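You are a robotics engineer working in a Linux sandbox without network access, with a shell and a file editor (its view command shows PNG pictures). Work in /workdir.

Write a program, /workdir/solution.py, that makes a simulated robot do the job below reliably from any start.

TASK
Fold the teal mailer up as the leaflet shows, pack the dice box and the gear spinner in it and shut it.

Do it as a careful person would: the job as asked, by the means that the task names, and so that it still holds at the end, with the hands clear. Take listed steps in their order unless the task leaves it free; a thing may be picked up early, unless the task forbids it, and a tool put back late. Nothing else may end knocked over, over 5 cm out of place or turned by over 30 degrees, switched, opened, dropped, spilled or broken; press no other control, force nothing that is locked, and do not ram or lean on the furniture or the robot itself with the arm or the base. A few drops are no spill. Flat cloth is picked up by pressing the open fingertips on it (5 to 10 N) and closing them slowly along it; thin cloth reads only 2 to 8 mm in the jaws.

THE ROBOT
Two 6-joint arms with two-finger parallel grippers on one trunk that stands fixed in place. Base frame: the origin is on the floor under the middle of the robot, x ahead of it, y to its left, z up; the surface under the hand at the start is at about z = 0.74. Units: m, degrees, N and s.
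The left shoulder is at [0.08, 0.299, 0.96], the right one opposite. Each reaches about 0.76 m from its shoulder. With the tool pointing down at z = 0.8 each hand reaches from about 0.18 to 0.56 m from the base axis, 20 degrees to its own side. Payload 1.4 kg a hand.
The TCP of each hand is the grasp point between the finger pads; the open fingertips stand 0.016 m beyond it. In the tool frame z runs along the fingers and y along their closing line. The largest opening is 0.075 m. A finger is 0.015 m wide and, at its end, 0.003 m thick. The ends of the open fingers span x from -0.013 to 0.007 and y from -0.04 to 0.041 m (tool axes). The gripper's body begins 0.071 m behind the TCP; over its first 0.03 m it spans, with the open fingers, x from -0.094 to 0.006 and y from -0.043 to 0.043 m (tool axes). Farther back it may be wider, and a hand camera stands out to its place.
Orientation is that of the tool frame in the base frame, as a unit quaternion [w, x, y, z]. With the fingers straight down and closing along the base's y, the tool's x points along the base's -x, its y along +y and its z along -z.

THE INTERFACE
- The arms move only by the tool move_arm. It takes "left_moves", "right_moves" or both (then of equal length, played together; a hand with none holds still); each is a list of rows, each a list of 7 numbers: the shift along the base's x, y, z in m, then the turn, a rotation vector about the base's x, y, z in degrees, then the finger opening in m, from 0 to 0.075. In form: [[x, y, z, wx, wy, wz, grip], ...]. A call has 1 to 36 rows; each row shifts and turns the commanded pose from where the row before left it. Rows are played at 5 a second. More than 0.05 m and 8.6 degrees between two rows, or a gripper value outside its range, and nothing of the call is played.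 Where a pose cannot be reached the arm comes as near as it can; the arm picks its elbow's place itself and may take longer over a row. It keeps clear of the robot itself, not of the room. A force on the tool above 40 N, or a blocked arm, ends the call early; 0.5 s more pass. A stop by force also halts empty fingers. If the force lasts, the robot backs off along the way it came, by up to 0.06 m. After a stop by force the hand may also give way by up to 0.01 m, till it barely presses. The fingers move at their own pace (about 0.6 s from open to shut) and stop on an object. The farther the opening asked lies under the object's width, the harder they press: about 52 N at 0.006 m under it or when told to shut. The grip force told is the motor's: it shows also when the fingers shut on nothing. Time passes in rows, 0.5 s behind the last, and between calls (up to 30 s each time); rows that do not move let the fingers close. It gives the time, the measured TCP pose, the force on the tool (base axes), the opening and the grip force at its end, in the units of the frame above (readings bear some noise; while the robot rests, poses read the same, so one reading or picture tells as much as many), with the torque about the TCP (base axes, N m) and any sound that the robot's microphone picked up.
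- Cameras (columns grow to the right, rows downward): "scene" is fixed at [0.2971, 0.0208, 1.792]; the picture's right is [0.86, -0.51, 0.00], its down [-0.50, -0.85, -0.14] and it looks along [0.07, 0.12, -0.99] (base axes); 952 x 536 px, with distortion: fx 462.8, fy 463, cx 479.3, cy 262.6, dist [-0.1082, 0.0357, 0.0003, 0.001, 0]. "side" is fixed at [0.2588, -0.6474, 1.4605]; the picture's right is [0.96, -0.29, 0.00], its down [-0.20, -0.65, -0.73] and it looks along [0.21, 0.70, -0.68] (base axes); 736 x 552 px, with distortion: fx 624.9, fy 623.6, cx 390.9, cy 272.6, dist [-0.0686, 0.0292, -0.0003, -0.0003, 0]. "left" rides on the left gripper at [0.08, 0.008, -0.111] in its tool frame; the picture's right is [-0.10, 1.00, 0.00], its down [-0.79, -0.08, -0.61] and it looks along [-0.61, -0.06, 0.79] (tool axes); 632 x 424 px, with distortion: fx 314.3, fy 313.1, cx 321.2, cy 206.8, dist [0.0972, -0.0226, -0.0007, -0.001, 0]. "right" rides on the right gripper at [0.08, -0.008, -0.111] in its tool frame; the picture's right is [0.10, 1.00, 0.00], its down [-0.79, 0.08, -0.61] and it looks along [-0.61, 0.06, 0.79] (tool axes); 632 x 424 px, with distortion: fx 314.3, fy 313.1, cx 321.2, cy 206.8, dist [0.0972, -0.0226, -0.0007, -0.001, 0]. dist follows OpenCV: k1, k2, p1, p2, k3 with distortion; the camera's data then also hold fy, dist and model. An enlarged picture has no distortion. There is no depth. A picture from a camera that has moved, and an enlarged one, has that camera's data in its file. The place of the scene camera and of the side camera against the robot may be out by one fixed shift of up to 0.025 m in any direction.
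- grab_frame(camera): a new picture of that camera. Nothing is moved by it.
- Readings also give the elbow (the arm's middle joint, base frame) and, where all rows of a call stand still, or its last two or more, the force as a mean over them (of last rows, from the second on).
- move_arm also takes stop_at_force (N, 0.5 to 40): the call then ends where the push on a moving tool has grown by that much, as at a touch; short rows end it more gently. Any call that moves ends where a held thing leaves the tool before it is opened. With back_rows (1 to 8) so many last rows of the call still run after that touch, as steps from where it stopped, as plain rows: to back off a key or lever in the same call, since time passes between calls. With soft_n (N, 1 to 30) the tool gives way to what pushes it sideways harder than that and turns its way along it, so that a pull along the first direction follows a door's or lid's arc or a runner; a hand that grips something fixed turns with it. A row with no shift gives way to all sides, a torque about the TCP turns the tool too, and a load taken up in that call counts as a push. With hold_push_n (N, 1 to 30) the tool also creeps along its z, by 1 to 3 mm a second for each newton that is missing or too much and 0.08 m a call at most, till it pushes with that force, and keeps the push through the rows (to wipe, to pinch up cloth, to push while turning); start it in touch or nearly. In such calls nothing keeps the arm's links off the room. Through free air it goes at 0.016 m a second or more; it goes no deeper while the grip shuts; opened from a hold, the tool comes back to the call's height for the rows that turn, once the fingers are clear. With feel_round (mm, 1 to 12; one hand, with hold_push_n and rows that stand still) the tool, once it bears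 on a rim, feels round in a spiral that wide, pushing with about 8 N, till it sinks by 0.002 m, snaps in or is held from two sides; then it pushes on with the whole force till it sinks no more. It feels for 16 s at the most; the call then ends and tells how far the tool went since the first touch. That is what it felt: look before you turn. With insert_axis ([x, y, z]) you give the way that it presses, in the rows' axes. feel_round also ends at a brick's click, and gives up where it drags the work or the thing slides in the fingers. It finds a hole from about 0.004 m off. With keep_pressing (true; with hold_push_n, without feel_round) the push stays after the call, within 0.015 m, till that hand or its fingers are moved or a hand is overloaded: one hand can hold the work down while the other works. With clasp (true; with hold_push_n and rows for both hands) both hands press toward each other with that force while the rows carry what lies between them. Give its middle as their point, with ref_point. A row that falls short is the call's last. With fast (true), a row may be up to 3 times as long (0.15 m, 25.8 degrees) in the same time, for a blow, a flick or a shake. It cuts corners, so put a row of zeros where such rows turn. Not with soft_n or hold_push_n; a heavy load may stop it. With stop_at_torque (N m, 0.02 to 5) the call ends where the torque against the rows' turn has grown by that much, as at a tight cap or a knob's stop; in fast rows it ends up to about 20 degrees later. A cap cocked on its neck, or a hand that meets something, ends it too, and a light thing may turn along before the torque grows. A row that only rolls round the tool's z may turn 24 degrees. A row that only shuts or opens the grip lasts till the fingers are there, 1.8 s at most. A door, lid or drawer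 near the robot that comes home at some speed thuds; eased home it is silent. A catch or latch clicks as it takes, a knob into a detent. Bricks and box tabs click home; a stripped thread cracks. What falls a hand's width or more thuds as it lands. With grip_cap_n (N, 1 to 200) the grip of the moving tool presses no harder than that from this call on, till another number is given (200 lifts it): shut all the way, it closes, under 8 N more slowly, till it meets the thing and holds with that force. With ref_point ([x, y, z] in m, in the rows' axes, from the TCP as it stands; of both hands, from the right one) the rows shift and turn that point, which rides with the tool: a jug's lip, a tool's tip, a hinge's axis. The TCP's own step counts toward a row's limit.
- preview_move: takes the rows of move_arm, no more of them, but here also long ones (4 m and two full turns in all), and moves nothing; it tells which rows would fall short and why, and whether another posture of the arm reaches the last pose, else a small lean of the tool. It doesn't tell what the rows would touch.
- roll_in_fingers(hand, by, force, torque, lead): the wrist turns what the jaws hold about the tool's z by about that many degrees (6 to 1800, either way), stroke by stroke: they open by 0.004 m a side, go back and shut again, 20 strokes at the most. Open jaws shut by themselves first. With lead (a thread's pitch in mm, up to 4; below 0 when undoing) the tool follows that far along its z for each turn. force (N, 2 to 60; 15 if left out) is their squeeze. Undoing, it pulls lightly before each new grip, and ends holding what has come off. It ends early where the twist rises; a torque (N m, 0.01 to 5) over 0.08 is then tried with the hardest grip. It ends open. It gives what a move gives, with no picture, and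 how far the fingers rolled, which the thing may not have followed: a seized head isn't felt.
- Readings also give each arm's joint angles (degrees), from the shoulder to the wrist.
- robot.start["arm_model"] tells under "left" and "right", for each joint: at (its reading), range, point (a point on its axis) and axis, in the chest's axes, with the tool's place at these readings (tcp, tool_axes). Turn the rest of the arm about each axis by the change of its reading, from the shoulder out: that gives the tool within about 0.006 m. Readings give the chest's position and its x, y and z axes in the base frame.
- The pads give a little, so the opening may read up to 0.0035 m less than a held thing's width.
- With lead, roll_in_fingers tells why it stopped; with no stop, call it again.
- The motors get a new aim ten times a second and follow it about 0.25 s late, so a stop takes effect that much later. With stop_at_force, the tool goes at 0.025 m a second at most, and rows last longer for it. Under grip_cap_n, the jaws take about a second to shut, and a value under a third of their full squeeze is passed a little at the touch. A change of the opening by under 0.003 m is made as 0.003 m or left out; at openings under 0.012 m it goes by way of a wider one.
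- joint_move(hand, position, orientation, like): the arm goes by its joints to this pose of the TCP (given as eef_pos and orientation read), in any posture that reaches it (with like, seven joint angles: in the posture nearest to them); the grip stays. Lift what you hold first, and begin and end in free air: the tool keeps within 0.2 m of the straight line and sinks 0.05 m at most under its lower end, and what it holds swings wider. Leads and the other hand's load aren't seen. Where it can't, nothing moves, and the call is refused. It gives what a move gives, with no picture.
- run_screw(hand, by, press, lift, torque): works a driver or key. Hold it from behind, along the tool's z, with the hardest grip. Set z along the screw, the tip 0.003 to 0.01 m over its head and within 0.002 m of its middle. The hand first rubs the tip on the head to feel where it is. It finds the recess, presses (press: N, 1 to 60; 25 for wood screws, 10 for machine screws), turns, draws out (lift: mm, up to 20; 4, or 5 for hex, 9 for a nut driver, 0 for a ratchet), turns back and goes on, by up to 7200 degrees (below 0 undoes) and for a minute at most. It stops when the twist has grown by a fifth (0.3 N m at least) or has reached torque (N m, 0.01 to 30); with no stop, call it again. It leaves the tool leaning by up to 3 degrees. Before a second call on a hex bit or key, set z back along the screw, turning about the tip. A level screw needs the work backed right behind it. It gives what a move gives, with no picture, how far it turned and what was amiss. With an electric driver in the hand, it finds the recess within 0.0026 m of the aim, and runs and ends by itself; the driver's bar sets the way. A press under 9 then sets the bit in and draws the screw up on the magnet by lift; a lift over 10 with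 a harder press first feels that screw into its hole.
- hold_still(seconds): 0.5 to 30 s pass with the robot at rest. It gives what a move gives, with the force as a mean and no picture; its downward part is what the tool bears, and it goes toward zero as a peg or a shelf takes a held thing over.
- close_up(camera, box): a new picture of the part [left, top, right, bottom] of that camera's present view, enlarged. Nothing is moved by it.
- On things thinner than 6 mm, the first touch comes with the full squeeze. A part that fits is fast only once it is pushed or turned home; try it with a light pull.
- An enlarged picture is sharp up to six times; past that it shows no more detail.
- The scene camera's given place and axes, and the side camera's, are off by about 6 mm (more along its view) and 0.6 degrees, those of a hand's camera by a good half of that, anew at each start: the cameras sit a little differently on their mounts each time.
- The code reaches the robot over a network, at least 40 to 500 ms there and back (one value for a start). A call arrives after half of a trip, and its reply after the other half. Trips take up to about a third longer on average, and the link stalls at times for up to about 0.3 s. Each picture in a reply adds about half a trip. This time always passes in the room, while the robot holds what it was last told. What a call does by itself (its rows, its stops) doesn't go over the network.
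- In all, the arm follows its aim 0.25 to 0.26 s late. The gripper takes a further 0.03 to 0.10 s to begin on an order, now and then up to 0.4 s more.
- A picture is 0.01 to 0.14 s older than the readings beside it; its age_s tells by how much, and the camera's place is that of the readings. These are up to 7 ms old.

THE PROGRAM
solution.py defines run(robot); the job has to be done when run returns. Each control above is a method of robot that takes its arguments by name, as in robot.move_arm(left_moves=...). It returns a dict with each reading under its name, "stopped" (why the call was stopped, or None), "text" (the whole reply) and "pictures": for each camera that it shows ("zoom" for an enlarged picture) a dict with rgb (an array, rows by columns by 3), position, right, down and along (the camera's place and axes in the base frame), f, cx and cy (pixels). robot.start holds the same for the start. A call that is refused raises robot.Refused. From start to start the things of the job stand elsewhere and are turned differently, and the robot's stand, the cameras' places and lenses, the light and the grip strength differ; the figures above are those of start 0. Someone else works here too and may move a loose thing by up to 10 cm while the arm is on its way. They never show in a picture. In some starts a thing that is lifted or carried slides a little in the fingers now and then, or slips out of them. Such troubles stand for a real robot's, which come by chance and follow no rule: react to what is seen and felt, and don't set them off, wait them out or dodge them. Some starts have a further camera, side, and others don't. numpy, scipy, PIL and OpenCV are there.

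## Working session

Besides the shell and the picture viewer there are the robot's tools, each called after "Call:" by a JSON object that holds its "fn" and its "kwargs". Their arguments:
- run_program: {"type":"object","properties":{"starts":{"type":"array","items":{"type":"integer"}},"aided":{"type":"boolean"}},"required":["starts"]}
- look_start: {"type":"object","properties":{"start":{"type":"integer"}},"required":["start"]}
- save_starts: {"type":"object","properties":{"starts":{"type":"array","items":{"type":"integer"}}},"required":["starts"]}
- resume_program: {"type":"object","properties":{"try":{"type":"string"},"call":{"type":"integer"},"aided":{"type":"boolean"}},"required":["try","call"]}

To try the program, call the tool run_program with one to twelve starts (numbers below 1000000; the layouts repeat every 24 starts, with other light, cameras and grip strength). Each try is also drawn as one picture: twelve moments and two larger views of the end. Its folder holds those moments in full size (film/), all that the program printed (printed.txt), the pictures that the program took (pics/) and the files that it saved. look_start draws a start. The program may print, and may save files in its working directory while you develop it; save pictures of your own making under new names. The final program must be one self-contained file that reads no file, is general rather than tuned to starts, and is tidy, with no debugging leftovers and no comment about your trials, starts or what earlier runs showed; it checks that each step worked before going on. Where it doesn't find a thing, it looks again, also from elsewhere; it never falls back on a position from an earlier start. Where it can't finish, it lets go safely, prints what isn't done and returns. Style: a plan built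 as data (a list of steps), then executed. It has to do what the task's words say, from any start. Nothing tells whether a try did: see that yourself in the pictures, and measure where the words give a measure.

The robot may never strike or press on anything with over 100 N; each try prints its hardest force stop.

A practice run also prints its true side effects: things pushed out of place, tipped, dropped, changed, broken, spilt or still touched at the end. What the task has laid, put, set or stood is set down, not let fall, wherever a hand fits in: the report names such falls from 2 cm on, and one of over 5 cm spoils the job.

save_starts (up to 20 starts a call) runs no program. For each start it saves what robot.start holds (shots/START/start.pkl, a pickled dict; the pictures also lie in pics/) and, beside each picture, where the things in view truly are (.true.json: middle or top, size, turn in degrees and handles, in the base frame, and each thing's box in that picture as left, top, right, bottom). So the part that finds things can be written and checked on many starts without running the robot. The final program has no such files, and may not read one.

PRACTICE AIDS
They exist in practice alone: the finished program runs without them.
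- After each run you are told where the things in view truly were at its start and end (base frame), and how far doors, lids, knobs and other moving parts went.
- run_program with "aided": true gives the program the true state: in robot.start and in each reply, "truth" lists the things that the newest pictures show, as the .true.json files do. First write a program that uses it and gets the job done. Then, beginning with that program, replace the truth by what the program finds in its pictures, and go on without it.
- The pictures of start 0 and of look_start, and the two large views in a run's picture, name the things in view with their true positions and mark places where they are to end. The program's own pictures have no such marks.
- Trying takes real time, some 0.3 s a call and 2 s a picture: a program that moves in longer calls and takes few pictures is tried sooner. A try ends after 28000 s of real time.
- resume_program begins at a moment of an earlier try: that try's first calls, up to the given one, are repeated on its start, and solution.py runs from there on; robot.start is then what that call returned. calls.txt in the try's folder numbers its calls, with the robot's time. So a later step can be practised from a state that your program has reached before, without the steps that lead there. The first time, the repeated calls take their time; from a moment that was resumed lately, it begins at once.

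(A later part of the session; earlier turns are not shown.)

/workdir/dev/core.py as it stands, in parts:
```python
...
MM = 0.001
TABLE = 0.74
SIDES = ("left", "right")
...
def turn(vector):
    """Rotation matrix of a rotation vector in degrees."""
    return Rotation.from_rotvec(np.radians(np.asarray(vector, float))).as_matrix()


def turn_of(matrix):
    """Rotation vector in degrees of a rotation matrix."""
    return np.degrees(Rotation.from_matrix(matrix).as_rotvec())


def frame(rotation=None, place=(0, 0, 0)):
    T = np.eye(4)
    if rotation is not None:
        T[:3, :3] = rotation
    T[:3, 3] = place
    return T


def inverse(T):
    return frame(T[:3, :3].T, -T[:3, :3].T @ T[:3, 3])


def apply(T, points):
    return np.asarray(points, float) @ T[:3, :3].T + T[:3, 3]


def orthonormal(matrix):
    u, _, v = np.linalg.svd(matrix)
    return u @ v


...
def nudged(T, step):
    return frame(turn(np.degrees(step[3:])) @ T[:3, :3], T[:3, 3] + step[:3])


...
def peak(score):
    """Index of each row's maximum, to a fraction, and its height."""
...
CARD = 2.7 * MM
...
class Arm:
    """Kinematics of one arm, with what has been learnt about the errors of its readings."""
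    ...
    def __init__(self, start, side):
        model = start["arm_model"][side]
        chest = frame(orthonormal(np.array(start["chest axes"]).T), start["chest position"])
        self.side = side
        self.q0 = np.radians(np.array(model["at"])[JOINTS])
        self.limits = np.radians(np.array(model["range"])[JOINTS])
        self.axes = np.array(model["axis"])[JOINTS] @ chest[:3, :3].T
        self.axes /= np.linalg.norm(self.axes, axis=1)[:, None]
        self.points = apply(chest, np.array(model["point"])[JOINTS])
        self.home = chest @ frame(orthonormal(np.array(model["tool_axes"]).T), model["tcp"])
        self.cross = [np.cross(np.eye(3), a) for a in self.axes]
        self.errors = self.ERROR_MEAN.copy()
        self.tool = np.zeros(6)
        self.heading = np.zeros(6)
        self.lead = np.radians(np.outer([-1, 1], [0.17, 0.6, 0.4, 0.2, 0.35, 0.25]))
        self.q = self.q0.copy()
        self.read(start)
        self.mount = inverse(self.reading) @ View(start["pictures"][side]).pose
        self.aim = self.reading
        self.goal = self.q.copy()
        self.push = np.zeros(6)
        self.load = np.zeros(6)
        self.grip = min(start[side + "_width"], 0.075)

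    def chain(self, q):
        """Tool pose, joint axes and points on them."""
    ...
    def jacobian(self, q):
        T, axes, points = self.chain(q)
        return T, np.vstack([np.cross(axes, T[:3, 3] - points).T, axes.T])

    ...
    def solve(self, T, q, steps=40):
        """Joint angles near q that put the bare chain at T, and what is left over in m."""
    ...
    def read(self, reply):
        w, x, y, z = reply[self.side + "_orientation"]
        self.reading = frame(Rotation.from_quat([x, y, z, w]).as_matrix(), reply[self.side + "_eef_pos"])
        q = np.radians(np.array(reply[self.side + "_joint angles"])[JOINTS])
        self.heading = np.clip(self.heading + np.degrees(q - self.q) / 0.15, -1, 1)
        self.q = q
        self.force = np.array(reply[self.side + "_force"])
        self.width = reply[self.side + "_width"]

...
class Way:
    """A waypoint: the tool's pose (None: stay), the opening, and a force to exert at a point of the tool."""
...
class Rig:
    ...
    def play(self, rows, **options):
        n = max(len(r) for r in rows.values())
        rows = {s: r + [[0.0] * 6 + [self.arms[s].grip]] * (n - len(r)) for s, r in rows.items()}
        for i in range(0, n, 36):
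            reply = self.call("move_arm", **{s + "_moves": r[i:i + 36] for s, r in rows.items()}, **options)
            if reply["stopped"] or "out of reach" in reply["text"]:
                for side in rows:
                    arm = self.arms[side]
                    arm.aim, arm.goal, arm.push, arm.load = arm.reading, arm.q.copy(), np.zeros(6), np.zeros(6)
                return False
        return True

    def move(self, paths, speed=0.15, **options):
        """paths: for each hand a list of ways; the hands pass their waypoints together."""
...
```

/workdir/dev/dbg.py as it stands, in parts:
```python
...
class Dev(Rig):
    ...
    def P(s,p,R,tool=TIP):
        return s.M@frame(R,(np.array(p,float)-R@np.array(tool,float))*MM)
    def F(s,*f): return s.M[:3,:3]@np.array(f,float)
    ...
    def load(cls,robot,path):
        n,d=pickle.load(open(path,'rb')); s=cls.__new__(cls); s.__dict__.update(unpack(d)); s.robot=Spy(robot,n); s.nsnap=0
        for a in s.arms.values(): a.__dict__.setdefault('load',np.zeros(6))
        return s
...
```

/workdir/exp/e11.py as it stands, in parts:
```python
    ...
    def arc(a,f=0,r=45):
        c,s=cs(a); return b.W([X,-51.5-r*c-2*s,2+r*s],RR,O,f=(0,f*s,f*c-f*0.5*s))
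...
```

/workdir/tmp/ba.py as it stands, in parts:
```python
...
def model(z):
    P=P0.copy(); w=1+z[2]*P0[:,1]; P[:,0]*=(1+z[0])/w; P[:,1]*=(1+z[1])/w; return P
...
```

View /workdir/tmp/a.png

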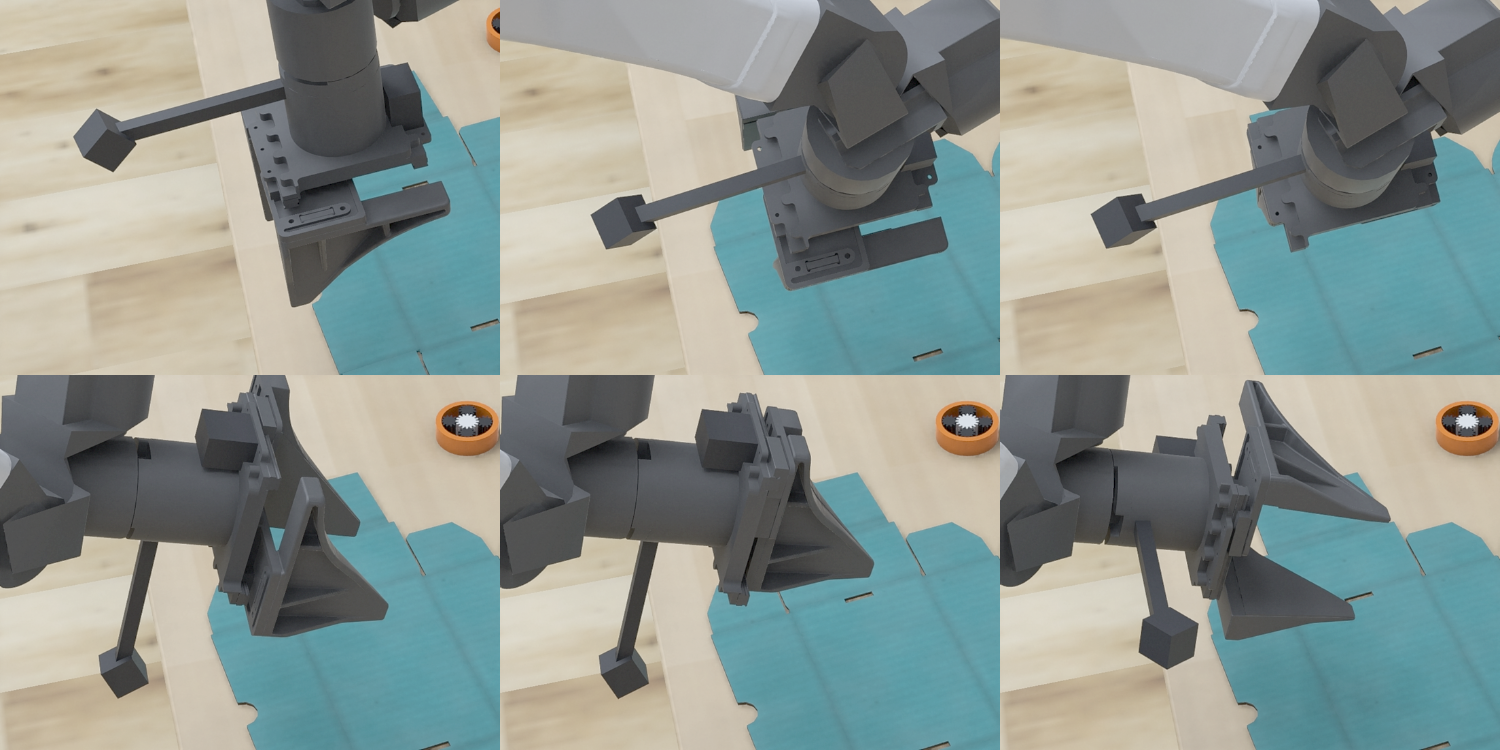

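```bash
cd /workdir
cat > dev/model.py <<'E'


# ---------------------------------------------------------------- the mailer's panels

def panel_table():
    """Each panel's parent, a point of its crease, the way it extends from there and its outline, in mm on the flat blank."""
    def both(half):
        return half + [(-x, y) for x, y in half[::-1]]

    table = {
        "base": (None, (0, 0), (0, 1), both([(83.2, -51.5), (83.2, 51.5)])),
        "front": ("base", (0, -51.5), (0, -1), both([(0.1, -101.2), (5.4, -102.6), (9.8, -107.1), (11.3, -112.2), (80.4, -112.2), (80.4, -51.5)])),
        "back": ("base", (0, 51.5), (0, 1), both([(80.4, 51.5), (80.4, 112.5)])),
        "lid": ("back", (0, 112.5), (0, 1), both([(72.6, 112.5), (72.6, 212.1)])),
        "tuck": ("lid", (0, 212.1), (0, 1), both([(67.3, 212.1), (67.3, 244), (65.6, 252.4), (60.8, 259.8), (53.4, 264.6), (45.1, 266.2)]))}
    ear = [(79.85, 54.8), (122.9, 54.8), (126.9, 58.8), (126.9, 94.5), (102.3, 108.7), (79.85, 110.1)]
    wing = [(72.1, 115.3), (82, 117), (88.9, 120), (97.6, 125.5), (106.2, 133.5), (115.7, 145.2), (123.5, 157.3), (123.5, 186.7), (72.1, 205.1)]
    sided = {
        "front ear": ("front", 79.85, [(x, -y) for x, y in ear[::-1]]),
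        "back ear": ("back", 79.85, ear),
        "wing": ("lid", 72.1, wing),
        "outer": ("base", 83.2, [(83.2, -51.4), (89.7, -52.9), (144.4, -52.9), (144.4, 52.9), (89.7, 52.9), (83.2, 51.4)]),
        "top": ("outer", 144.4, [(144.4, -48.6), (151.1, -48.3), (151.1, 48.3), (144.4, 48.6)]),
        "inner": ("top", 151.1, [(151.1, -48.3), (209.6, -45.6), (209.6, 45.6), (151.1, 48.3)])}
    for side, s in (("left", -1), ("right", 1)):
        for name, (parent, x, outline) in sided.items():
            parent = f"{side} {parent}" if parent in sided else parent
            table[f"{side} {name}"] = (parent, (s * x, 0), (s, 0), [(s * u, v) for u, v in outline[::s]])
    return table


PANELS = panel_table()
CREASES = [name for name in PANELS if name != "base"]


def crease_line(name):
    """A point on a panel's crease and the axis that it folds about, on the flat blank."""
    _, (x, y), (u, v), _ = PANELS[name]
    return np.array([x * MM, y * MM, CARD / 2]), np.array([v, -u, 0.0])


def panel_poses(pose, angles):
    """For each panel, the move that takes it from the flat blank to where it is."""
    poses = {"base": pose}
    for name in CREASES:
        point, axis = crease_line(name)
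        R = turn(axis * angles.get(name, 0))
        poses[name] = poses[PANELS[name][0]] @ frame(R, point - R @ point)
    return poses
E
cat > dev/sim.py <<'E'
# offline stand-in for the robot (own model from measurements); exec after core.py, model.py
import mujoco, pickle
from scipy.spatial import ConvexHull
def _box(x0,x1,y0,y1,z0,z1): return [(x,y,z) for x in(x0,x1) for y in(y0,y1) for z in(z0,z1)]
def _cyl(c,ax,r,h0,h1,n=10):
    ax=np.array(ax,float); u=np.cross(ax,[.3,.5,.8]); u/=np.linalg.norm(u); v=np.cross(ax,u)
    return [np.array(c)+ax*h+r*(u*np.cos(t)+v*np.sin(t)) for t in np.arange(n)*2*np.pi/n for h in(h0,h1)]
def _pl(L): return [(x,y,z) for x,u,z in L for y in(0,u)]
FINGER=[_pl([(5,3,16),(-6.5,3,16),(5,3.9,13),(5,7.3,-5),(-26,6,-5)]),_pl([(5,7.3,-5),(-26,6,-5),(5,9.1,-13),(5,19.8,-38),(5,23,-55),(-60,13,-38),(-60,15,-55)]),
        _box(-92,5,0,15,-58,-45),_box(-40,5,0,23,-71,-55)]
BODY={'plate':_box(-94,6,-43,43,-92,-71),'motor':_cyl((-43,0,0),(0,0,1),29,-170,-92),'lump':_box(-98,-70,-15,15,-122,-92),'cam':_box(72,102,-20,20,-135,-105),'stick':_box(-15,75,-4,4,-130,-122)}
LEN={'front':160,'back':160,'lid':144,'tuck':134,'ear':55,'wing':90,'outer':103,'top':97,'inner':96}
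class Sim:
    class Refused(Exception): pass
    def __init__(s,pose=(0.38,-0.06,-90),angles={},neutral=None,stiff=1.,mu=1.1,mucard=0.3,items=None,rng=(-100,185),latched=()):
        st=pickle.load(open('/workdir/shots/22/start.pkl','rb')); s.start=dict(st); s.meshes={}; s.stiff=stiff
        V=lambda a:' '.join(f'{x:.6f}' for x in np.ravel(a)); A=[]; B=[]; act=[]; eq=[]; ex=[]
        def geom(name,pts,extra): s.meshes[name]=np.array(pts); A.append(f'<mesh name="{name}" vertex="{V(pts)}"/>'); return f'<geom name="{name}" type="mesh" mesh="{name}" {extra}/>'
        s.kin={h:Arm(st,h) for h in SIDES}
        for h,a in s.kin.items():
            c=h[0].upper(); bit=2 if h=='left' else 4; hand=f'contype="{bit}" conaffinity="{7-bit}" friction="{mu} 0.002 0.0001" priority="1" mass="0" condim="4"'; x=''; p=a.points
            T=lambda pts:apply(a.home,np.array(pts,float)*MM)
            for j in range(6):
                com=[p[1],(p[1]+p[2])/2,(p[2]+p[3])/2,p[4],p[5],T([-43,0,-80])][j]; m=[.3,1.47,.98,.47,.4,.6][j]; I=[1e-3,.012,.007,8e-4,4e-4,1e-3][j]
                x+=f'<body name="{c}{j}" gravcomp="1"><inertial pos="{V(com)}" mass="{m}" diaginertia="{I} {I} {I}"/><joint name="{c}{j}" pos="{V(p[j])}" axis="{V(a.axes[j])}" ref="{a.q0[j]}" armature="{.032 if j<3 else .004}" damping="{5 if j<3 else 1}" frictionloss="{a.lead[1,j]*a.STIFFNESS[j]}" solreffriction="0.004 1" solimpfriction="0.995 0.999 0.001"/>'
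                act.append(f'<position joint="{c}{j}" kp="{a.STIFFNESS[j]}"/>')
                if j in(1,2): d=p[j+1]-p[j]; L=np.linalg.norm(d); x+=geom(f'{c}.link{j}',_cyl(p[j],d/L,.033,-.02,L+.02,8),hand)
                if j==3: x+=geom(f'{c}.wrist4',_cyl(p[4],a.axes[4],.032,-.06,.0,8)+_cyl(p[3],a.axes[3],.03,-.03,.03,8),hand)
                if j==4: x+=geom(f'{c}.wrist5',T(_cyl((-43,0,0),(0,0,1),31,-215,-170)),hand)
            for k,v in BODY.items(): x+=geom(f'{c}.{k}',T(v),hand)
            for sg,f in((1,'p'),(-1,'m')):
                x+=f'<body name="{c}{f}" gravcomp="1"><inertial pos="{V(T([-10,0,-30]))}" mass="0.08" diaginertia="1e-4 1e-4 1e-4"/><joint name="{c}{f}" type="slide" axis="{V(sg*a.home[:3,1])}" armature="1" damping="60"/>'
                x+=''.join(geom(f'{c}.{f}{i}',T(np.array(v)*[1,sg,1]),hand) for i,v in enumerate(FINGER))+'</body>'
            eq.append(f'<joint joint1="{c}p" joint2="{c}m" solref="0.004 1" solimp="0.99 0.999 0.001"/>'); act.append(f'<position joint="{c}p" kp="34000" forcerange="-104 104"/>'); ex.append(f'<exclude body1="{c}p" body2="{c}m"/>')
            B.append(x+'</body>'*6)
        def panel(n):
            par,_,_,out=PANELS[n]; o=np.array(out,float)*MM; area=abs(np.sum(o[:,0]*np.roll(o[:,1],1)-o[:,1]*np.roll(o[:,0],1)))/2; x=f'<body name="{n}">'
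            if par is None: x+='<freejoint name="base"/>'
            else:
                pt,ax=crease_line(n); L=LEN[n.split()[-1]]/160*stiff
                x+=f'<joint name="{n}" pos="{V(pt)}" axis="{V(ax)}" stiffness="{.18*L}" frictionloss="{.029*L}" damping="{.004*L+.001}" armature="2e-5" range="{np.radians(rng[0])} {np.radians(rng[1])}" solreffriction="0.003 1" solimpfriction="0.999 0.9999 0.001"/>'
            x+=geom(n,[(*q,z) for q in o for z in(0,CARD)],f'mass="{area*.45}" friction="{mucard} 0.001 0.0001" contype="1" conaffinity="7"')
            return x+''.join(panel(k) for k in PANELS if PANELS[k][0]==n)+'</body>'
        B.append(panel('base'))
        for h in SIDES: ex+=[f'<exclude body1="{h} inner" body2="{k}"/>' for k in('base',h+' outer')]+[f'<exclude body1="{h} outer" body2="{k}"/>' for k in()]
        for n,(p,yaw) in (items or {}).items():
            pts=_box(-.042,.042,-.023,.023,-.009,.009) if n=='dice' else _cyl((0,0,0),(0,0,1),.026,-.008,.008,16)
            B.append(f'<body name="{n}" pos="{V(p)}" euler="0 0 {np.radians(yaw)}"><freejoint/>'+geom(n,pts,'mass="0.04" friction="0.4 0.001 0.0001" contype="1" conaffinity="7"')+'</body>')
        xml=f'''<mujoco><compiler angle="radian"/><option timestep="0.001" integrator="implicitfast" cone="elliptic" impratio="5"><flag multiccd="enable"/></option>
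        <default><geom solref="0.004 1" solimp="0.99 0.999 0.001"/></default><asset>{''.join(A)}</asset><worldbody><geom name="table" type="plane" size="1 1 1" pos="0 0 {TABLE}" friction="0.3 0.001 0.0001" contype="1" conaffinity="7"/>{''.join(B)}</worldbody>
        <contact>{''.join(ex)}</contact><equality>{''.join(eq)}</equality><actuator>{''.join(act)}</actuator></mujoco>'''
        s.m=m=mujoco.MjModel.from_xml_string(xml); s.d=d=mujoco.MjData(m); s.adr=np.array([m.joint(n).qposadr[0] for n in CREASES]); s.jid=np.array([m.joint(n).id for n in CREASES])
        s.qa={h:np.array([m.joint(f'{h[0].upper()}{j}').qposadr[0] for j in range(6)]) for h in SIDES}; s.fa={h:[m.joint(h[0].upper()+f).qposadr[0] for f in 'pm'] for h in SIDES}
        s.ba=m.joint('base').qposadr[0]; d.qpos[s.ba:s.ba+7]=[pose[0],pose[1],TABLE,np.cos(np.radians(pose[2]/2)),0,0,np.sin(np.radians(pose[2]/2))]
        for n,i in zip(CREASES,s.adr): d.qpos[i]=np.radians(angles.get(n,0)); m.qpos_spring[i]=np.radians((neutral or {}).get(n,max(0,angles.get(n,0)-8) if angles.get(n,0)>=0 else angles[n]+8))
        s.aim={}; s.qc={}; s.want={}; s.gc={}; s.locked=set(); s.frames=[]; s.touch={}; s.peak={}
        for h in latched: s.lock(h)
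        for i,(h,sg) in enumerate((('left',1),('right',-1))):
            a=s.kin[h]; s.aim[h]=frame(np.diag([-1.,1,-1]),[.3,sg*.33,.95]); s.qc[h]=a.solve(s.aim[h],a.q0,200)[0]; d.qpos[s.qa[h]]=d.ctrl[7*i:7*i+6]=s.qc[h]; d.qpos[s.fa[h]]=d.ctrl[7*i+6]=.0375; s.want[h]=s.gc[h]=.075
        mujoco.mj_forward(m,d); s.start.update(s.reply()); s.n=0; s.film=True
        for h in SIDES:
            pic=dict(st['pictures'][h]); C=s.kin[h].chain(s.qc[h])[0]@s.kin[h].mount; pic.update(right=C[:3,0],down=C[:3,1],along=C[:3,2],position=C[:3,3]); s.start['pictures']={**s.start['pictures'],h:pic}
    def lock(s,h):
        for k in('outer','top','inner'): j=s.m.joint(f'{h} {k}'); s.m.qpos_spring[j.qposadr[0]]=np.pi/2; j.stiffness[0]=4; s.m.dof_damping[j.dofadr[0]]=.02; s.locked.add(f'{h} {k}')
    def state(s): return (s.d.qpos.copy(),s.d.ctrl.copy(),s.m.qpos_spring.copy(),dict(s.aim),dict(s.qc),dict(s.want),dict(s.gc),set(s.locked),s.d.time,s.m.actuator_forcerange.copy())
    def restore(s,t):
        s.d.qpos[:],s.d.ctrl[:],s.m.qpos_spring[:],s.aim,s.qc,s.want,s.gc,lk,s.d.time,s.m.actuator_forcerange[:]=t; s.d.qvel[:]=0
        for h in SIDES:
            if h+' top' in lk: s.lock(h)
        mujoco.mj_forward(s.m,s.d)
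    @property
    def angles(s): return dict(zip(CREASES,np.degrees(s.d.qpos[s.adr])))
    @property
    def pose(s): b=s.d.body('base'); return frame(b.xmat.reshape(3,3).copy(),b.xpos.copy())
    def tick(s,q1,n=10):
        m,d=s.m,s.d; q0=dict(s.qc); s.qc=q1; free=np.array([c not in s.locked for c in CREASES])
        for k in range(1,n+1):
            for i,h in enumerate(SIDES):
                d.ctrl[7*i:7*i+6]=q0[h]+(q1[h]-q0[h])*k/n; s.gc[h]+=np.clip(s.want[h]-s.gc[h],-.0025,.0025); d.ctrl[7*i+6]=s.gc[h]/2-(.003 if s.gc[h]<1e-4 else 0)
            mujoco.mj_step(m,d,20); th=d.qpos[s.adr]; ne=m.qpos_spring[s.adr]; y=np.radians(22)
            new=np.maximum(ne,np.where(th>y,.55*(th-y),-9)); back=(th<new-y); new=np.where(back,np.minimum(new,np.where(new>0,th+y,.55*(th+y))),new); new+=np.where(np.abs(th-new)>y,(th-new)*.02/200,0)
            m.qpos_spring[s.adr]=np.where(free,new,ne)
        a=s.angles
        for h in SIDES:
            if a[h+' top']+a[h+' inner']>174 and a[h+' outer']>75 and h+' top' not in s.locked: s.lock(h)
        f=np.zeros(6); now={}
        for i in range(d.ncon):
            c=d.contact[i]; g=[m.geom(x).name for x in c.geom]; hands=[x for x in g if x[1]=='.']
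            if hands or ('table' not in g):
                mujoco.mj_contactForce(m,d,i,f); key='~'.join(sorted(g)); now[key]=now.get(key,0)+f[0]
        for k,v in now.items(): s.touch[k]=max(s.touch.get(k,0),v)
        s.now=now
        for k,v in a.items(): s.peak[k]=max(s.peak.get(k,-999),v)
        if s.film: s.frames.append(d.qpos.copy())
    def reply(s,text=''):
        r={'time':s.d.time,'stopped':None,'text':text}
        for h,a in s.kin.items():
            q=s.d.qpos[s.qa[h]]; T,J=a.jacobian(q); x,y,z,w=Rotation.from_matrix(T[:3,:3]).as_quat(); F=-np.linalg.lstsq(J.T,(s.qc[h]-q)*a.STIFFNESS,rcond=None)[0]
            r.update({h+'_eef_pos':T[:3,3],h+'_orientation':[w,x,y,z],h+'_joint angles':np.insert(np.degrees(q),2,0),h+'_force':F[:3],h+'_width':float(s.d.qpos[s.fa[h]].sum())})
        return r
    def move_arm(s,left_moves=None,right_moves=None,grip_cap_n=None):
        rows={h:r for h,r in(('left',left_moves),('right',right_moves)) if r}; s.n+=1; text=''
        for h in rows:
            if grip_cap_n: s.m.actuator_forcerange[7*SIDES.index(h)+6]=np.array([-2,2])*min(grip_cap_n,52)
        for i in range(len(next(iter(rows.values())))):
            q=dict(s.qc); only=False
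            for h,r in rows.items():
                r=np.array(r[i]); only|=abs(r[6]-s.want[h])>1e-4 and not r[:6].any(); s.aim[h]=nudged(s.aim[h],np.r_[r[:3],np.radians(r[3:6])]); q[h],e=s.kin[h].solve(s.aim[h],q[h]); s.want[h]=r[6]
                if e>.003: text='out of reach'
            s.tick(q)
        for _ in range(3): s.tick(s.qc)
        return s.reply(text)
    def hold_still(s,seconds):
        for _ in range(int(seconds*5)): s.tick(s.qc)
        return s.reply()
    def contacts(s,least=.15):
        t=' '.join(f'{k}:{v:.1f}' for k,v in sorted(s.touch.items()) if v>least); s.touch={}; return t
    def draw(s,qpos,eye,at,size=(400,300),f=520):
        "z-buffer picture; eye, at in the base frame"
        m=s.m; d=mujoco.MjData(m); d.qpos[:]=qpos; mujoco.mj_kinematics(m,d); W,H=size
        z=np.array(at)-eye; z/=np.linalg.norm(z); x=np.cross(z,[0,0,1.]) if abs(z[2])<.99 else np.array([0,-1.,0]); x/=np.linalg.norm(x); R=np.c_[x,np.cross(z,x),z]
        img=np.full((H,W,3),(170,200,220),'u1'); zb=np.zeros((H,W),'f4'); idm=np.zeros((H,W),'i4'); U,Vv=np.meshgrid((np.arange(W)-W/2)/f,(np.arange(H)-H/2)/f)
        if not hasattr(s,'hulls'): s.hulls={n:ConvexHull(p) for n,p in s.meshes.items()}
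        for k,(n,h) in enumerate(s.hulls.items()):
            b=m.geom(n).bodyid[0]; Rb=d.xmat[b].reshape(3,3); P=(h.points@Rb.T+d.xpos[b]-eye)@R
            if P[:,2].min()<.05: continue
            uv=P[:,:2]/P[:,2:]*f+[W/2,H/2]; N=h.equations[:,:3]@Rb.T@R; col=np.array({'L.':(200,130,110),'R.':(120,120,200)}.get(n[:2],(150,160,20) if n in PANELS else (30,130,240)),float)
            for tri,nn in zip(h.simplices,N):
                dd=nn@P[tri[0]]
                if dd>=0: continue
                x0,y0=np.maximum(np.floor(uv[tri].min(0)),0).astype(int); x1,y1=np.minimum(np.ceil(uv[tri].max(0))+1,[W,H]).astype(int)
                if x1<=x0 or y1<=y0: continue
                mk=np.zeros((y1-y0,x1-x0),'u1'); cv2.fillConvexPoly(mk,((uv[tri]-[x0,y0])*16).astype('i4'),1,shift=4); w=np.s_[y0:y1,x0:x1]
                iz=np.clip((nn[0]*U[w]+nn[1]*Vv[w]+nn[2])/dd,1/P[tri,2].max(),1/P[tri,2].min()); ok=(mk>0)&(iz>zb[w]); zb[w][ok]=iz[ok]; idm[w][ok]=k+1; img[w][ok]=np.clip(col*(.75+.45*(nn@[-.35,-.7,-.6])),0,255)
        e=(idm!=np.roll(idm,1,0))|(idm!=np.roll(idm,1,1)); img[e]=img[e]//2
        return img
    def strip(s,name,first=0,last=None,n=8,eyes=((-.1,-.55,.35),),at=(0,0,.06),cols=4,size=(400,300),f=620):
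        "n frames between two frame numbers, from these eyes (mailer frame at the first frame)"
        fr=s.frames[first:last]; q=fr[0][s.ba:s.ba+7]; M=frame(Rotation.from_quat([*q[4:],q[3]]).as_matrix(),q[:3]); ims=[]
        for e in eyes:
            for i in np.linspace(0,len(fr)-1,n).astype(int):
                im=s.draw(fr[i],apply(M,e),apply(M,at),size,f*size[0]/400); cv2.putText(im,str(first+i),(4,16),0,.55,(0,0,0),1); ims.append(im)
        while len(ims)%cols: ims.append(ims[0]*0)
        cv2.imwrite(name,np.vstack([np.hstack(ims[i:i+cols]) for i in range(0,len(ims),cols)]))
E
cat > tmp/s0.py <<'E'
__name__='offline'
for f in('core','model','sim'): exec(open(f'/workdir/dev/{f}.py').read())
import time
s=Sim(angles={'front':80,'back':80,'right front ear':90,'left wing':40,'left outer':30,'left top':20})
t=time.time(); s.hold_still(4); print(time.time()-t,{k:round(v) for k,v in s.angles.items()},s.contacts())
s.strip('tmp/a.png',n=1,eyes=((-.1,-.75,.45),(.7,-.2,.3)),cols=2,size=(600,450),f=400)
E
python3 tmp/s0.py
```

```text
0.28127074241638184 {'front': 77, 'back': 77, 'lid': 0, 'tuck': 0, 'left front ear': -13, 'left back ear': -13, 'left wing': 40, 'left outer': 27, 'left top': 20, 'left inner': 0, 'right front ear': 90, 'right back ear': 0, 'right wing': 0, 'right outer': 0, 'right top': 0, 'right inner': 0} left back ear~left outer:0.7 left front ear~left outer:3.4
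```

```bash
cd /workdir && cat exp/e9.py; cut -c1-200 runs/016_start22/log.txt; cut -c1-200 runs/015_start22/log.txt | head -30
```

```text
def run(robot):
    b=Dev.load(robot,'/workdir/runs/010_start22/ck_cal.pkl'); h='right'
    for cap,P,top in ((10,22,-25),(10,22,-25)):
        I=(-1,-39,16); O=(-1,37.5,16); R0=TOOL(0,3.5,0); X=40
        b.move({h:[b.W([X,-39,40],R0,I,75),b.W([X,-39,10],R0,I)]}); b.st(h,'hover',O)
        b.move({h:[b.W([X,-39,3],R0,I),b.W(None,R0,(-1,-8,16),f=(0,0,-P),rows=2)]},0.05); b.st(h,'p',I); b.st(h,'p',O)
        b.move({h:[b.W(None,R0,(-1,-8,16),w=55,f=(0,0,-P),rows=5)]},grip_cap_n=cap); b.st(h,'shut',O); log(b.reply['right_gripper_force'])
        w=b.arms[h].width/MM; I=(-1,-w/2-1.5,16); p=b.at(h,I); p[2]=2; p[1]+=3
        b.move({h:[b.W(p,TOOL(0,top,0),I,f=(0,0,-P),rows=2)]},0.2); b.st(h,top,I); log(b.reply['right_gripper_force'])
        b.snap(h)
        if 'fw' in angles(b.robot.truth): b.save('up')
        for k in range(3): b.call('hold_still',seconds=1); b.st(h,'hold',I)
        b.move({h:[b.W(None,R0,I,w=75,f=(0,0,-P),rows=4)]}); b.st(h,'open',I); b.snap(h)
        b.move({h:[b.W(p+[0,0,25],TOOL(0,top,0),I)]}); b.st(h,'away',I)
        if 'fw' in angles(b.robot.truth): break
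40 hover r at [  40.2 -116.1    5.5] err [ 0.1 -0.6  0.2] F [ 2. -2.  1.] w 75.0  | 380,37,0 y-85 t0
41 p r at [ 39.  -42.7   0.1] err [-0.3 -3.2 -3. ] F [-2.  3. 23.] w 74.6  | 380,37,0 y-85 t0
41 p r at [  39.6 -119.1   -2.8] err [ 0.  -3.2 -1.1] F [-2.  3. 23.] w 74.6  | 380,37,0 y-85 t0
42 shut r at [  40.2 -121.    -3. ] err [-0.2 -5.8 -1. ] F [-1.  0. 22.] w 67.1  | 380,37,1 y-85 t0
6.3
43 -25 r at [ 39.1 -45.3  -3.1] err [-0.6  0.1 -5.1] F [ 1. -2. 20.] w 56.1 fw=8 | 381,37,1 y-85 t0
0.1
44   snap 1 fw=8 | 381,37,1 y-85 t0
CHECKPOINT up call 44
45 hold r at [ 38.8 -45.5  -3.1] err [-0.9 -0.1 -5.1] F [-0. -2. 20.] w 56.1 fw=8 | 381,37,1 y-85 t0
46 hold r at [ 38.8 -45.5  -3.1] err [-0.9 -0.1 -5.1] F [ 0. -1. 20.] w 56.1 fw=8 | 381,37,1 y-85 t0
47 hold r at [ 38.8 -45.5  -3.1] err [-0.9 -0.1 -5.1] F [ 1. -2. 20.] w 56.1 fw=8 | 381,37,1 y-85 t0
48 open r at [ 39.9 -52.5  -0.7] err [-0.7 -7.  -1.6] F [-1.  0. 22.] w 73.9 fw=8 | 381,37,1 y-85 t0
49   snap 2 fw=8 | 381,37,1 y-85 t0
50 away r at [ 35.4 -46.5  25.3] err [-4.4 -1.3 -1.7] F [ 2. -2.  1.] w 75.0 fw=8 | 381,37,1 y-85 t0
40 hover r at [  38.  -114.2    7.1] err [-1.9  0.5  0.4] F [-0. -0.  1.] w 75.0  | 380,37,0 y-85 t0
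41 p r at [ 38.5 -43.2  -0.2] err [-0.4 -4.3 -2.3] F [-1.  4. 25.] w 74.6  | 380,37,1 y-85 t0
42 shut r at [  40.7 -126.7   -0.6] err [  0.5 -12.7   0.8] F [-1.  1. 25.] w 55.0  | 380,37,1 y-85 t0
3.8
43 -30 r at [ 37.8 -56.   -1.7] err [-2.5  4.2 -3.7] F [ 1. -3. 24.] w 53.0  | 380,37,1 y-85 t0
0.1
44   snap 1  | 380,37,1 y-85 t0
45 hold r at [ 37.9 -56.1  -2. ] err [-2.4  4.1 -4. ] F [ 0. -2. 24.] w 53.0  | 380,37,1 y-85 t0
46 hold r at [ 37.9 -56.1  -2. ] err [-2.4  4.1 -4. ] F [ 1. -1. 24.] w 53.0  | 380,37,1 y-85 t0
47 hold r at [ 37.9 -56.1  -2. ] err [-2.4  4.1 -4. ] F [ 2. -2. 24.] w 53.0  | 380,37,1 y-85 t0
48 open r at [ 39.4 -64.2   2.2] err [-1.6 -4.1  0.9] F [ 1. -3. 25.] w 73.7  | 380,37,1 y-85 t0
49   snap 2  | 380,37,1 y-85 t0
```

```bash
cd /workdir && cat > dev/job.py <<'E'


# ---------------------------------------------------------------- moves in the mailer's frame
# x runs to the mailer's right, y toward its lid; places are in mm. Moves are written for the
# right hand (side 1) and mirrored for the left hand (side -1).

HAND = {1: "right", -1: "left"}
TIP = (-1, 0, 16)


def tool(yaw, roll=0, pitch=0):
    """Fingers down with the camera toward yaw, then turned about the tool's x and y."""
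    return turn([0, 0, yaw]) @ np.diag([1.0, -1, -1]) @ turn([roll, 0, 0]) @ turn([0, pitch, 0])


def at(place, rotation, point=TIP, grip=None, force=(0, 0, 0), rows=1, on=None):
    """A waypoint that puts a point of the tool at a place of the mailer, or of a folded panel (on)."""
    pose = frame(rotation, (np.array(place, float) - rotation @ point) * MM)
    return Way(pose if on is None else on @ pose, None if grip is None else grip * MM, force, np.array(point) * MM, rows)


def stay(grip=None, force=(0, 0, 0), point=TIP, rows=1):
    return Way(None, None if grip is None else grip * MM, force, np.array(point) * MM, rows)


def folded(name, **angles):
    """A panel's pose in the mailer's frame; the keywords name creases on the right side."""
    return panel_poses(np.eye(4), {k if k in PANELS else "right " + k.replace("_", " "): v for k, v in angles.items()})[name]


def cos_sin(angle):
    return np.cos(np.radians(angle)), np.sin(np.radians(angle))


class Job(Rig):
    """The hands at work on the mailer, whose pose and crease angles are as last seen."""

    def placed(self, side, way):
        across, swap = np.diag([side, 1, 1, 1.0]), np.diag([1, side, 1, 1.0])
        pose = None if way.pose is None else self.pose @ across @ way.pose @ swap
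        return Way(pose, way.grip, self.pose[:3, :3] @ (way.force * [side, 1, 1]), way.point * [1, side, 1], way.rows)

    def do(self, paths, speed=0.15, **options):
        return self.move({HAND[s]: [self.placed(s, way) for way in path] for s, path in paths.items()}, speed, **options)

    def where(self, side, point=TIP):
        """Where a point of the tool is now, mirrored like the moves."""
        T = inverse(self.pose) @ self.arms[HAND[side]].pose
        return apply(T, np.multiply(point, [1, side, 1]) * MM) * [side, 1, 1] / MM

    def angle(self, name, side=1):
        return self.angles[name if name in PANELS else f"{HAND[side]} {name}"]
E
cat > dev/steps.py <<'E'


# ---------------------------------------------------------------- folding

REST = at((200, -30, 130), tool(-45, 0, -10))


def press_base(job, side, x, y, width):
    """Hold the mailer down with two fingertips, the hand leaning away to its own side."""
    lean, corner = tool(0, 0, -42), (5, 0, 16)
    job.do({side: [at((x + 20, y, 95), lean, corner, width), at((x, y, 75), lean, corner), at((x, y, 12), lean, corner)]})
    job.do({side: [at((x, y, 3), lean, corner), stay(force=(0, 0, -22), point=corner, rows=2)]}, 0.05)


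def let_go_base(job, side):
    lean, corner = tool(0, 0, -42), (5, 0, 16)
    x, y, _ = job.where(side, corner)
    job.do({side: [stay(point=corner), at((x, y, 80), lean, corner), REST]})


def pinch_up(job, side, edge, outward, yaw):
    """Pinch a flat flap between its edge and the card behind its crease, and tip it up a little."""
    edge, outward = np.array([*edge, 0.0]), np.array([*outward, 0.0])
    axis = np.cross(outward, [0, 0, 1])
    sign = np.sign(tool(yaw)[:, 1] @ outward)
    level, outer, middle = turn(-3.5 * axis) @ tool(yaw), (-1, 37.5 * sign, 16), (-1, -8 * sign, 16)
    start = edge + 4 * outward
    job.do({side: [at(start + [0, 0, 90], level, outer, 75), at(start + [0, 0, 8], level, outer)]})
    job.do({side: [at(start, level, outer), stay(force=(0, 0, -22), point=middle, rows=2)]}, 0.05)
    job.do({side: [stay(55, (0, 0, -22), middle, 5)]}, grip_cap_n=10)
    inner = (-1, -sign * (job.arms[HAND[side]].width / MM / 2 + 1.5), 16)
    place = job.where(side, inner) * [1, 1, 0] + [0, 0, 2] - 3 * outward
    raised = turn(22 * axis) @ tool(yaw)
    job.do({side: [at(place, raised, inner, force=(0, 0, -22), rows=2)]}, 0.2)
    job.do({side: [stay(point=inner), at(place + [0, 0, 25], raised, inner, rows=2), stay(75), at(start + [0, 0, 50], tool(yaw), outer)]}, grip_cap_n=200)


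LID_GRIP = np.c_[[0.42, -0.907, 0], [0, 0, 1], [-0.907, -0.42, 0]]


def raise_back(job, side=1):
    pinch_up(job, side, (123.5, 172), (1, 0), -90)
    job.note("pinched")
    press_base(job, -side, 0, -45, 75)
    spatula, lower = turn([0, 55, 0]) @ tool(-90), (-1, -20, 16)
    job.do({side: [at((140, 172, 30), spatula, lower, 40), at((133, 172, 3), spatula, lower)]})
    job.do({side: [at((112, 172, 3), spatula, lower)]}, 0.04)
    job.note("under")
    grip = orthonormal(LID_GRIP)
    job.do({side: [at((100, 168, 5), spatula, lower, on=folded("lid", back=10, lid=2)),
                   at((85, 162, 2), turn([0, -12, 0]) @ grip, lower, on=folded("lid", back=25, lid=8)),
                   at((57, 152, 0), grip, lower, on=folded("lid", back=30, lid=10))]}, 0.06)
    job.note("in")
    job.do({side: [at((57, 152, 1.3), grip, grip=0, rows=4, on=folded("lid", back=30, lid=10))]})
    job.note("shut")

    def swing(angle, push):
        c, s = cos_sin(angle)
        way = at((57, 152, 1.3), grip, on=folded("lid", back=angle, lid=np.interp(angle, [30, 60, 100, 143], [10, 0, 0, -45])))
        way.force, way.point = push * np.array([0, -s, c]), inverse(way.pose)[:3] @ folded("back", back=angle) @ [0.057, 0.1125, 0, 1]
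        return way

    job.do({side: [swing(a, a / 30) for a in range(40, 141, 10)]}, 0.08)
    job.note("over")
    job.do({side: [swing(a, 0) for a in range(130, 79, -10)]}, 0.1)
    job.note("back")
E
cat > dev/off.py <<'E'
# offline harness: exec this, then use start()/ck()
__name__='offline'
import sys,time
for f in('core','model','sim','job','steps'): exec(compile(open(f'/workdir/dev/{f}.py').read(),f,'exec'))
np.set_printoptions(precision=3,suppress=True,linewidth=200)
Arm.ERROR_MEAN=Arm.ERROR_MEAN*0
def short(n): return ''.join(w[0] for w in n.split()) if ' ' in n else n
def show(a): return ' '.join(f'{short(k)}={v:.0f}' for k,v in a.items() if abs(v)>1.5)
class Off(Job):
    err=np.zeros(3); quiet=False; marks=None
    def see(s,*a,**k):
        T=s.robot.pose; yaw=np.degrees(np.arctan2(T[1,0],T[0,0])); e=s.err*np.random.randn(3)
        s.pose=frame(turn([0,0,yaw+e[2]]),[*(T[:2,3]+e[:2]*MM),TABLE]); s.angles=s.robot.angles
    def note(s,tag):
        r=s.robot; D=inverse(s.pose)@r.pose; s.marks=(s.marks or {})|{tag:len(r.frames)}
        if not s.quiet: print(f'[{len(r.frames)}] {tag}: {show(r.angles)} | d{(D[:3,3]/MM).round(0)} {turn_of(D[:3,:3]).round(0)} R{s.where(1).round(0)} L{s.where(-1).round(0)}\n      ',r.contacts().replace('right ','r').replace('left ','l'))
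    def rows(s,arm,poses,grips,loads):
        r=Job.rows(s,arm,poses,grips,loads); m=np.degrees(np.minimum(arm.goal-arm.limits[:,0],arm.limits[:,1]-arm.goal))
        if m.min()<6 and not s.quiet: print('   near limit',arm.side,np.degrees(arm.goal).round(0))
        return r
def start(**k):
    j=Off(Sim(**k)); j.see(); j.do({1:[REST],-1:[REST]},.3); j.robot.frames=[]; j.robot.touch={}; return j
def film(j,a=0,b=None,**k):
    g=lambda x:j.marks[x] if isinstance(x,str) else x
    j.robot.strip('/workdir/tmp/a.png',max(0,g(a)-1),g(b),**k)
E
cat > tmp/s1.py <<'E'
exec(open('/workdir/dev/off.py').read())
j=start(pose=(.38,-.06,-90))
try: raise_back(j)
except OutOfReach as e: print(e)
film(j,'under',n=12,eyes=((.12,-.6,.35),))
E
python3 tmp/s1.py
```

```text
the right hand cannot reach [ 0.551 -0.151  0.848]Traceback (most recent call last):
  File "/workdir/tmp/s1.py", line 5, in <module>
    film(j,'under',n=12,eyes=((.12,-.6,.35),))
    ~~~~^^^^^^^^^^^^^^^^^^^^^^^^^^^^^^^^^^^^^^
  File "<string>", line 25, in film
  File "<string>", line 24, in <lambda>
TypeError: 'NoneType' object is not subscriptable
```

```bash
cd /workdir && cat > tmp/r.py <<'E'
exec(open('/workdir/dev/off.py').read())
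st=pickle.load(open('/workdir/shots/22/start.pkl','rb')); a=Arm(st,'right')
for pitch in(0,-10,-20,-30):
  o=[]
  for z in(0,30,60,90,130,180):
    q=a.q0; best=0
    for r in np.arange(.3,.8,.005):
        R=tool(180,0,pitch); q,e=a.solve(frame(R,np.array([.06+r,-.3,.74+z*MM])-R@[0,0,.016]),q,80)
        if e>.001: break
        best=(round(r,3),int(np.degrees(q[2])),int(np.degrees(q[3])))
    o.append(best)
  print(pitch,[(float(x[0]),)+x[1:] for x in o])
E
python3 tmp/r.py
```

```text
0 [(0.49, 20, 76), (0.485, 25, 77), (0.48, 26, 80), (0.475, 22, 86), (0.46, 28, 87), (0.425, 43, 86)]
-10 [(0.535, 20, 67), (0.53, 25, 68), (0.525, 25, 71), (0.52, 19, 77), (0.51, 13, 85), (0.485, 25, 85)]
-20 [(0.58, 21, 56), (0.575, 26, 57), (0.575, 13, 66), (0.565, 23, 65), (0.555, 16, 73), (0.535, 16, 79)]
-30 [(0.625, 19, 46), (0.62, 26, 45), (0.62, 13, 55), (0.615, 13, 58), (0.6, 25, 57), (0.585, 13, 69)]
```

```bash
cd /workdir && sed -i 's/at(start + \[0, 0, 90\], level, outer, 75)/at(start + [0, 0, 60], level, outer, 75)/' dev/steps.py && cat > tmp/s1.py <<'E'
exec(open('/workdir/dev/off.py').read())
j=start(pose=(.39,-.03,-115))
try: raise_back(j)
except OutOfReach as e: print(e)
film(j,'under',n=12,eyes=((.12,-.6,.35),))
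E
python3 tmp/s1.py
```

```text
the right hand cannot reach [ 0.509 -0.181  0.767]Traceback (most recent call last):
  File "/workdir/tmp/s1.py", line 5, in <module>
    film(j,'under',n=12,eyes=((.12,-.6,.35),))
    ~~~~^^^^^^^^^^^^^^^^^^^^^^^^^^^^^^^^^^^^^^
  File "<string>", line 25, in film
  File "<string>", line 24, in <lambda>
TypeError: 'NoneType' object is not subscriptable
```

```bash
cd /workdir && python3 - <<'E'
s=open('dev/steps.py').read()
s=s.replace('def pinch_up(job, side, edge, outward, yaw):','def pinch_up(job, side, edge, outward, upright):').replace('np.sign(tool(yaw)[:, 1]','np.sign(upright[:, 1]').replace('@ tool(yaw)','@ upright').replace('[0, 0, 50], tool(yaw), outer','[0, 0, 50], upright, outer').replace('turn(22 * axis)','turn(13 * axis)').replace('(1, 0), -90)','(1, 0), tool(-90, 0, -6))')
open('dev/steps.py','w').write(s)
s=open('dev/off.py').read()
s=s.replace("j.marks[x] if isinstance(x,str) else x","(j.marks or {}).get(x,0) if isinstance(x,str) else x")
open('dev/off.py','w').write(s)
E
sed -i 's/(.39,-.03,-115)/(.38,-.03,-120)/' tmp/s1.py; python3 tmp/s1.py
```

```text
[43] pinched: rw=9 | d[ 2. -0.  0.] [0. 0. 0.] R[ 91. 174.  52.] L[198. -30. 129.]
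       R.m0~rwing:13.2 R.m0~table:24.0 R.p0~lid:22.4
[82] under: rw=9 | d[ 2. -0. -0.] [ 0. -0.  0.] R[104. 172.  19.] L[ -5. -46.   7.]
       L.m0~front:11.3 L.p0~base:14.7 R.m0~rwing:1.5 R.m0~table:2.1
[97] in: back=4 lid=17 rw=114 | d[ 1. -0. -0.] [ 0. -0.  0.] R[ 62. 138.  72.] L[ -5. -46.   7.]
       L.m0~front:11.1 L.p0~base:14.0 R.m0~rwing:3.7
[104] shut: lid=27 rw=113 | d[ 1. -0. -0.] [ 0. -0.  0.] R[ 62. 144.  58.] L[ -5. -46.   7.]
       L.m0~front:10.1 L.p0~base:14.5 R.m0~rwing:3.2 R.p0~rwing:3.5
[122] over: back=19 lid=15 rw=61 | d[ 1. -0. -0.] [ 0. -0.  0.] R[ 78. -30.  50.] L[ -5. -46.   7.]
       L.m0~front:11.3 L.p0~base:14.8 R.p0~rwing:3.2
[134] back: back=19 lid=15 rw=61 | d[ 1. -0. -0.] [ 0. -0.  0.] R[ 57.  70. 100.] L[ -5. -46.   7.]
       L.m0~front:11.5 L.p0~base:13.0
```

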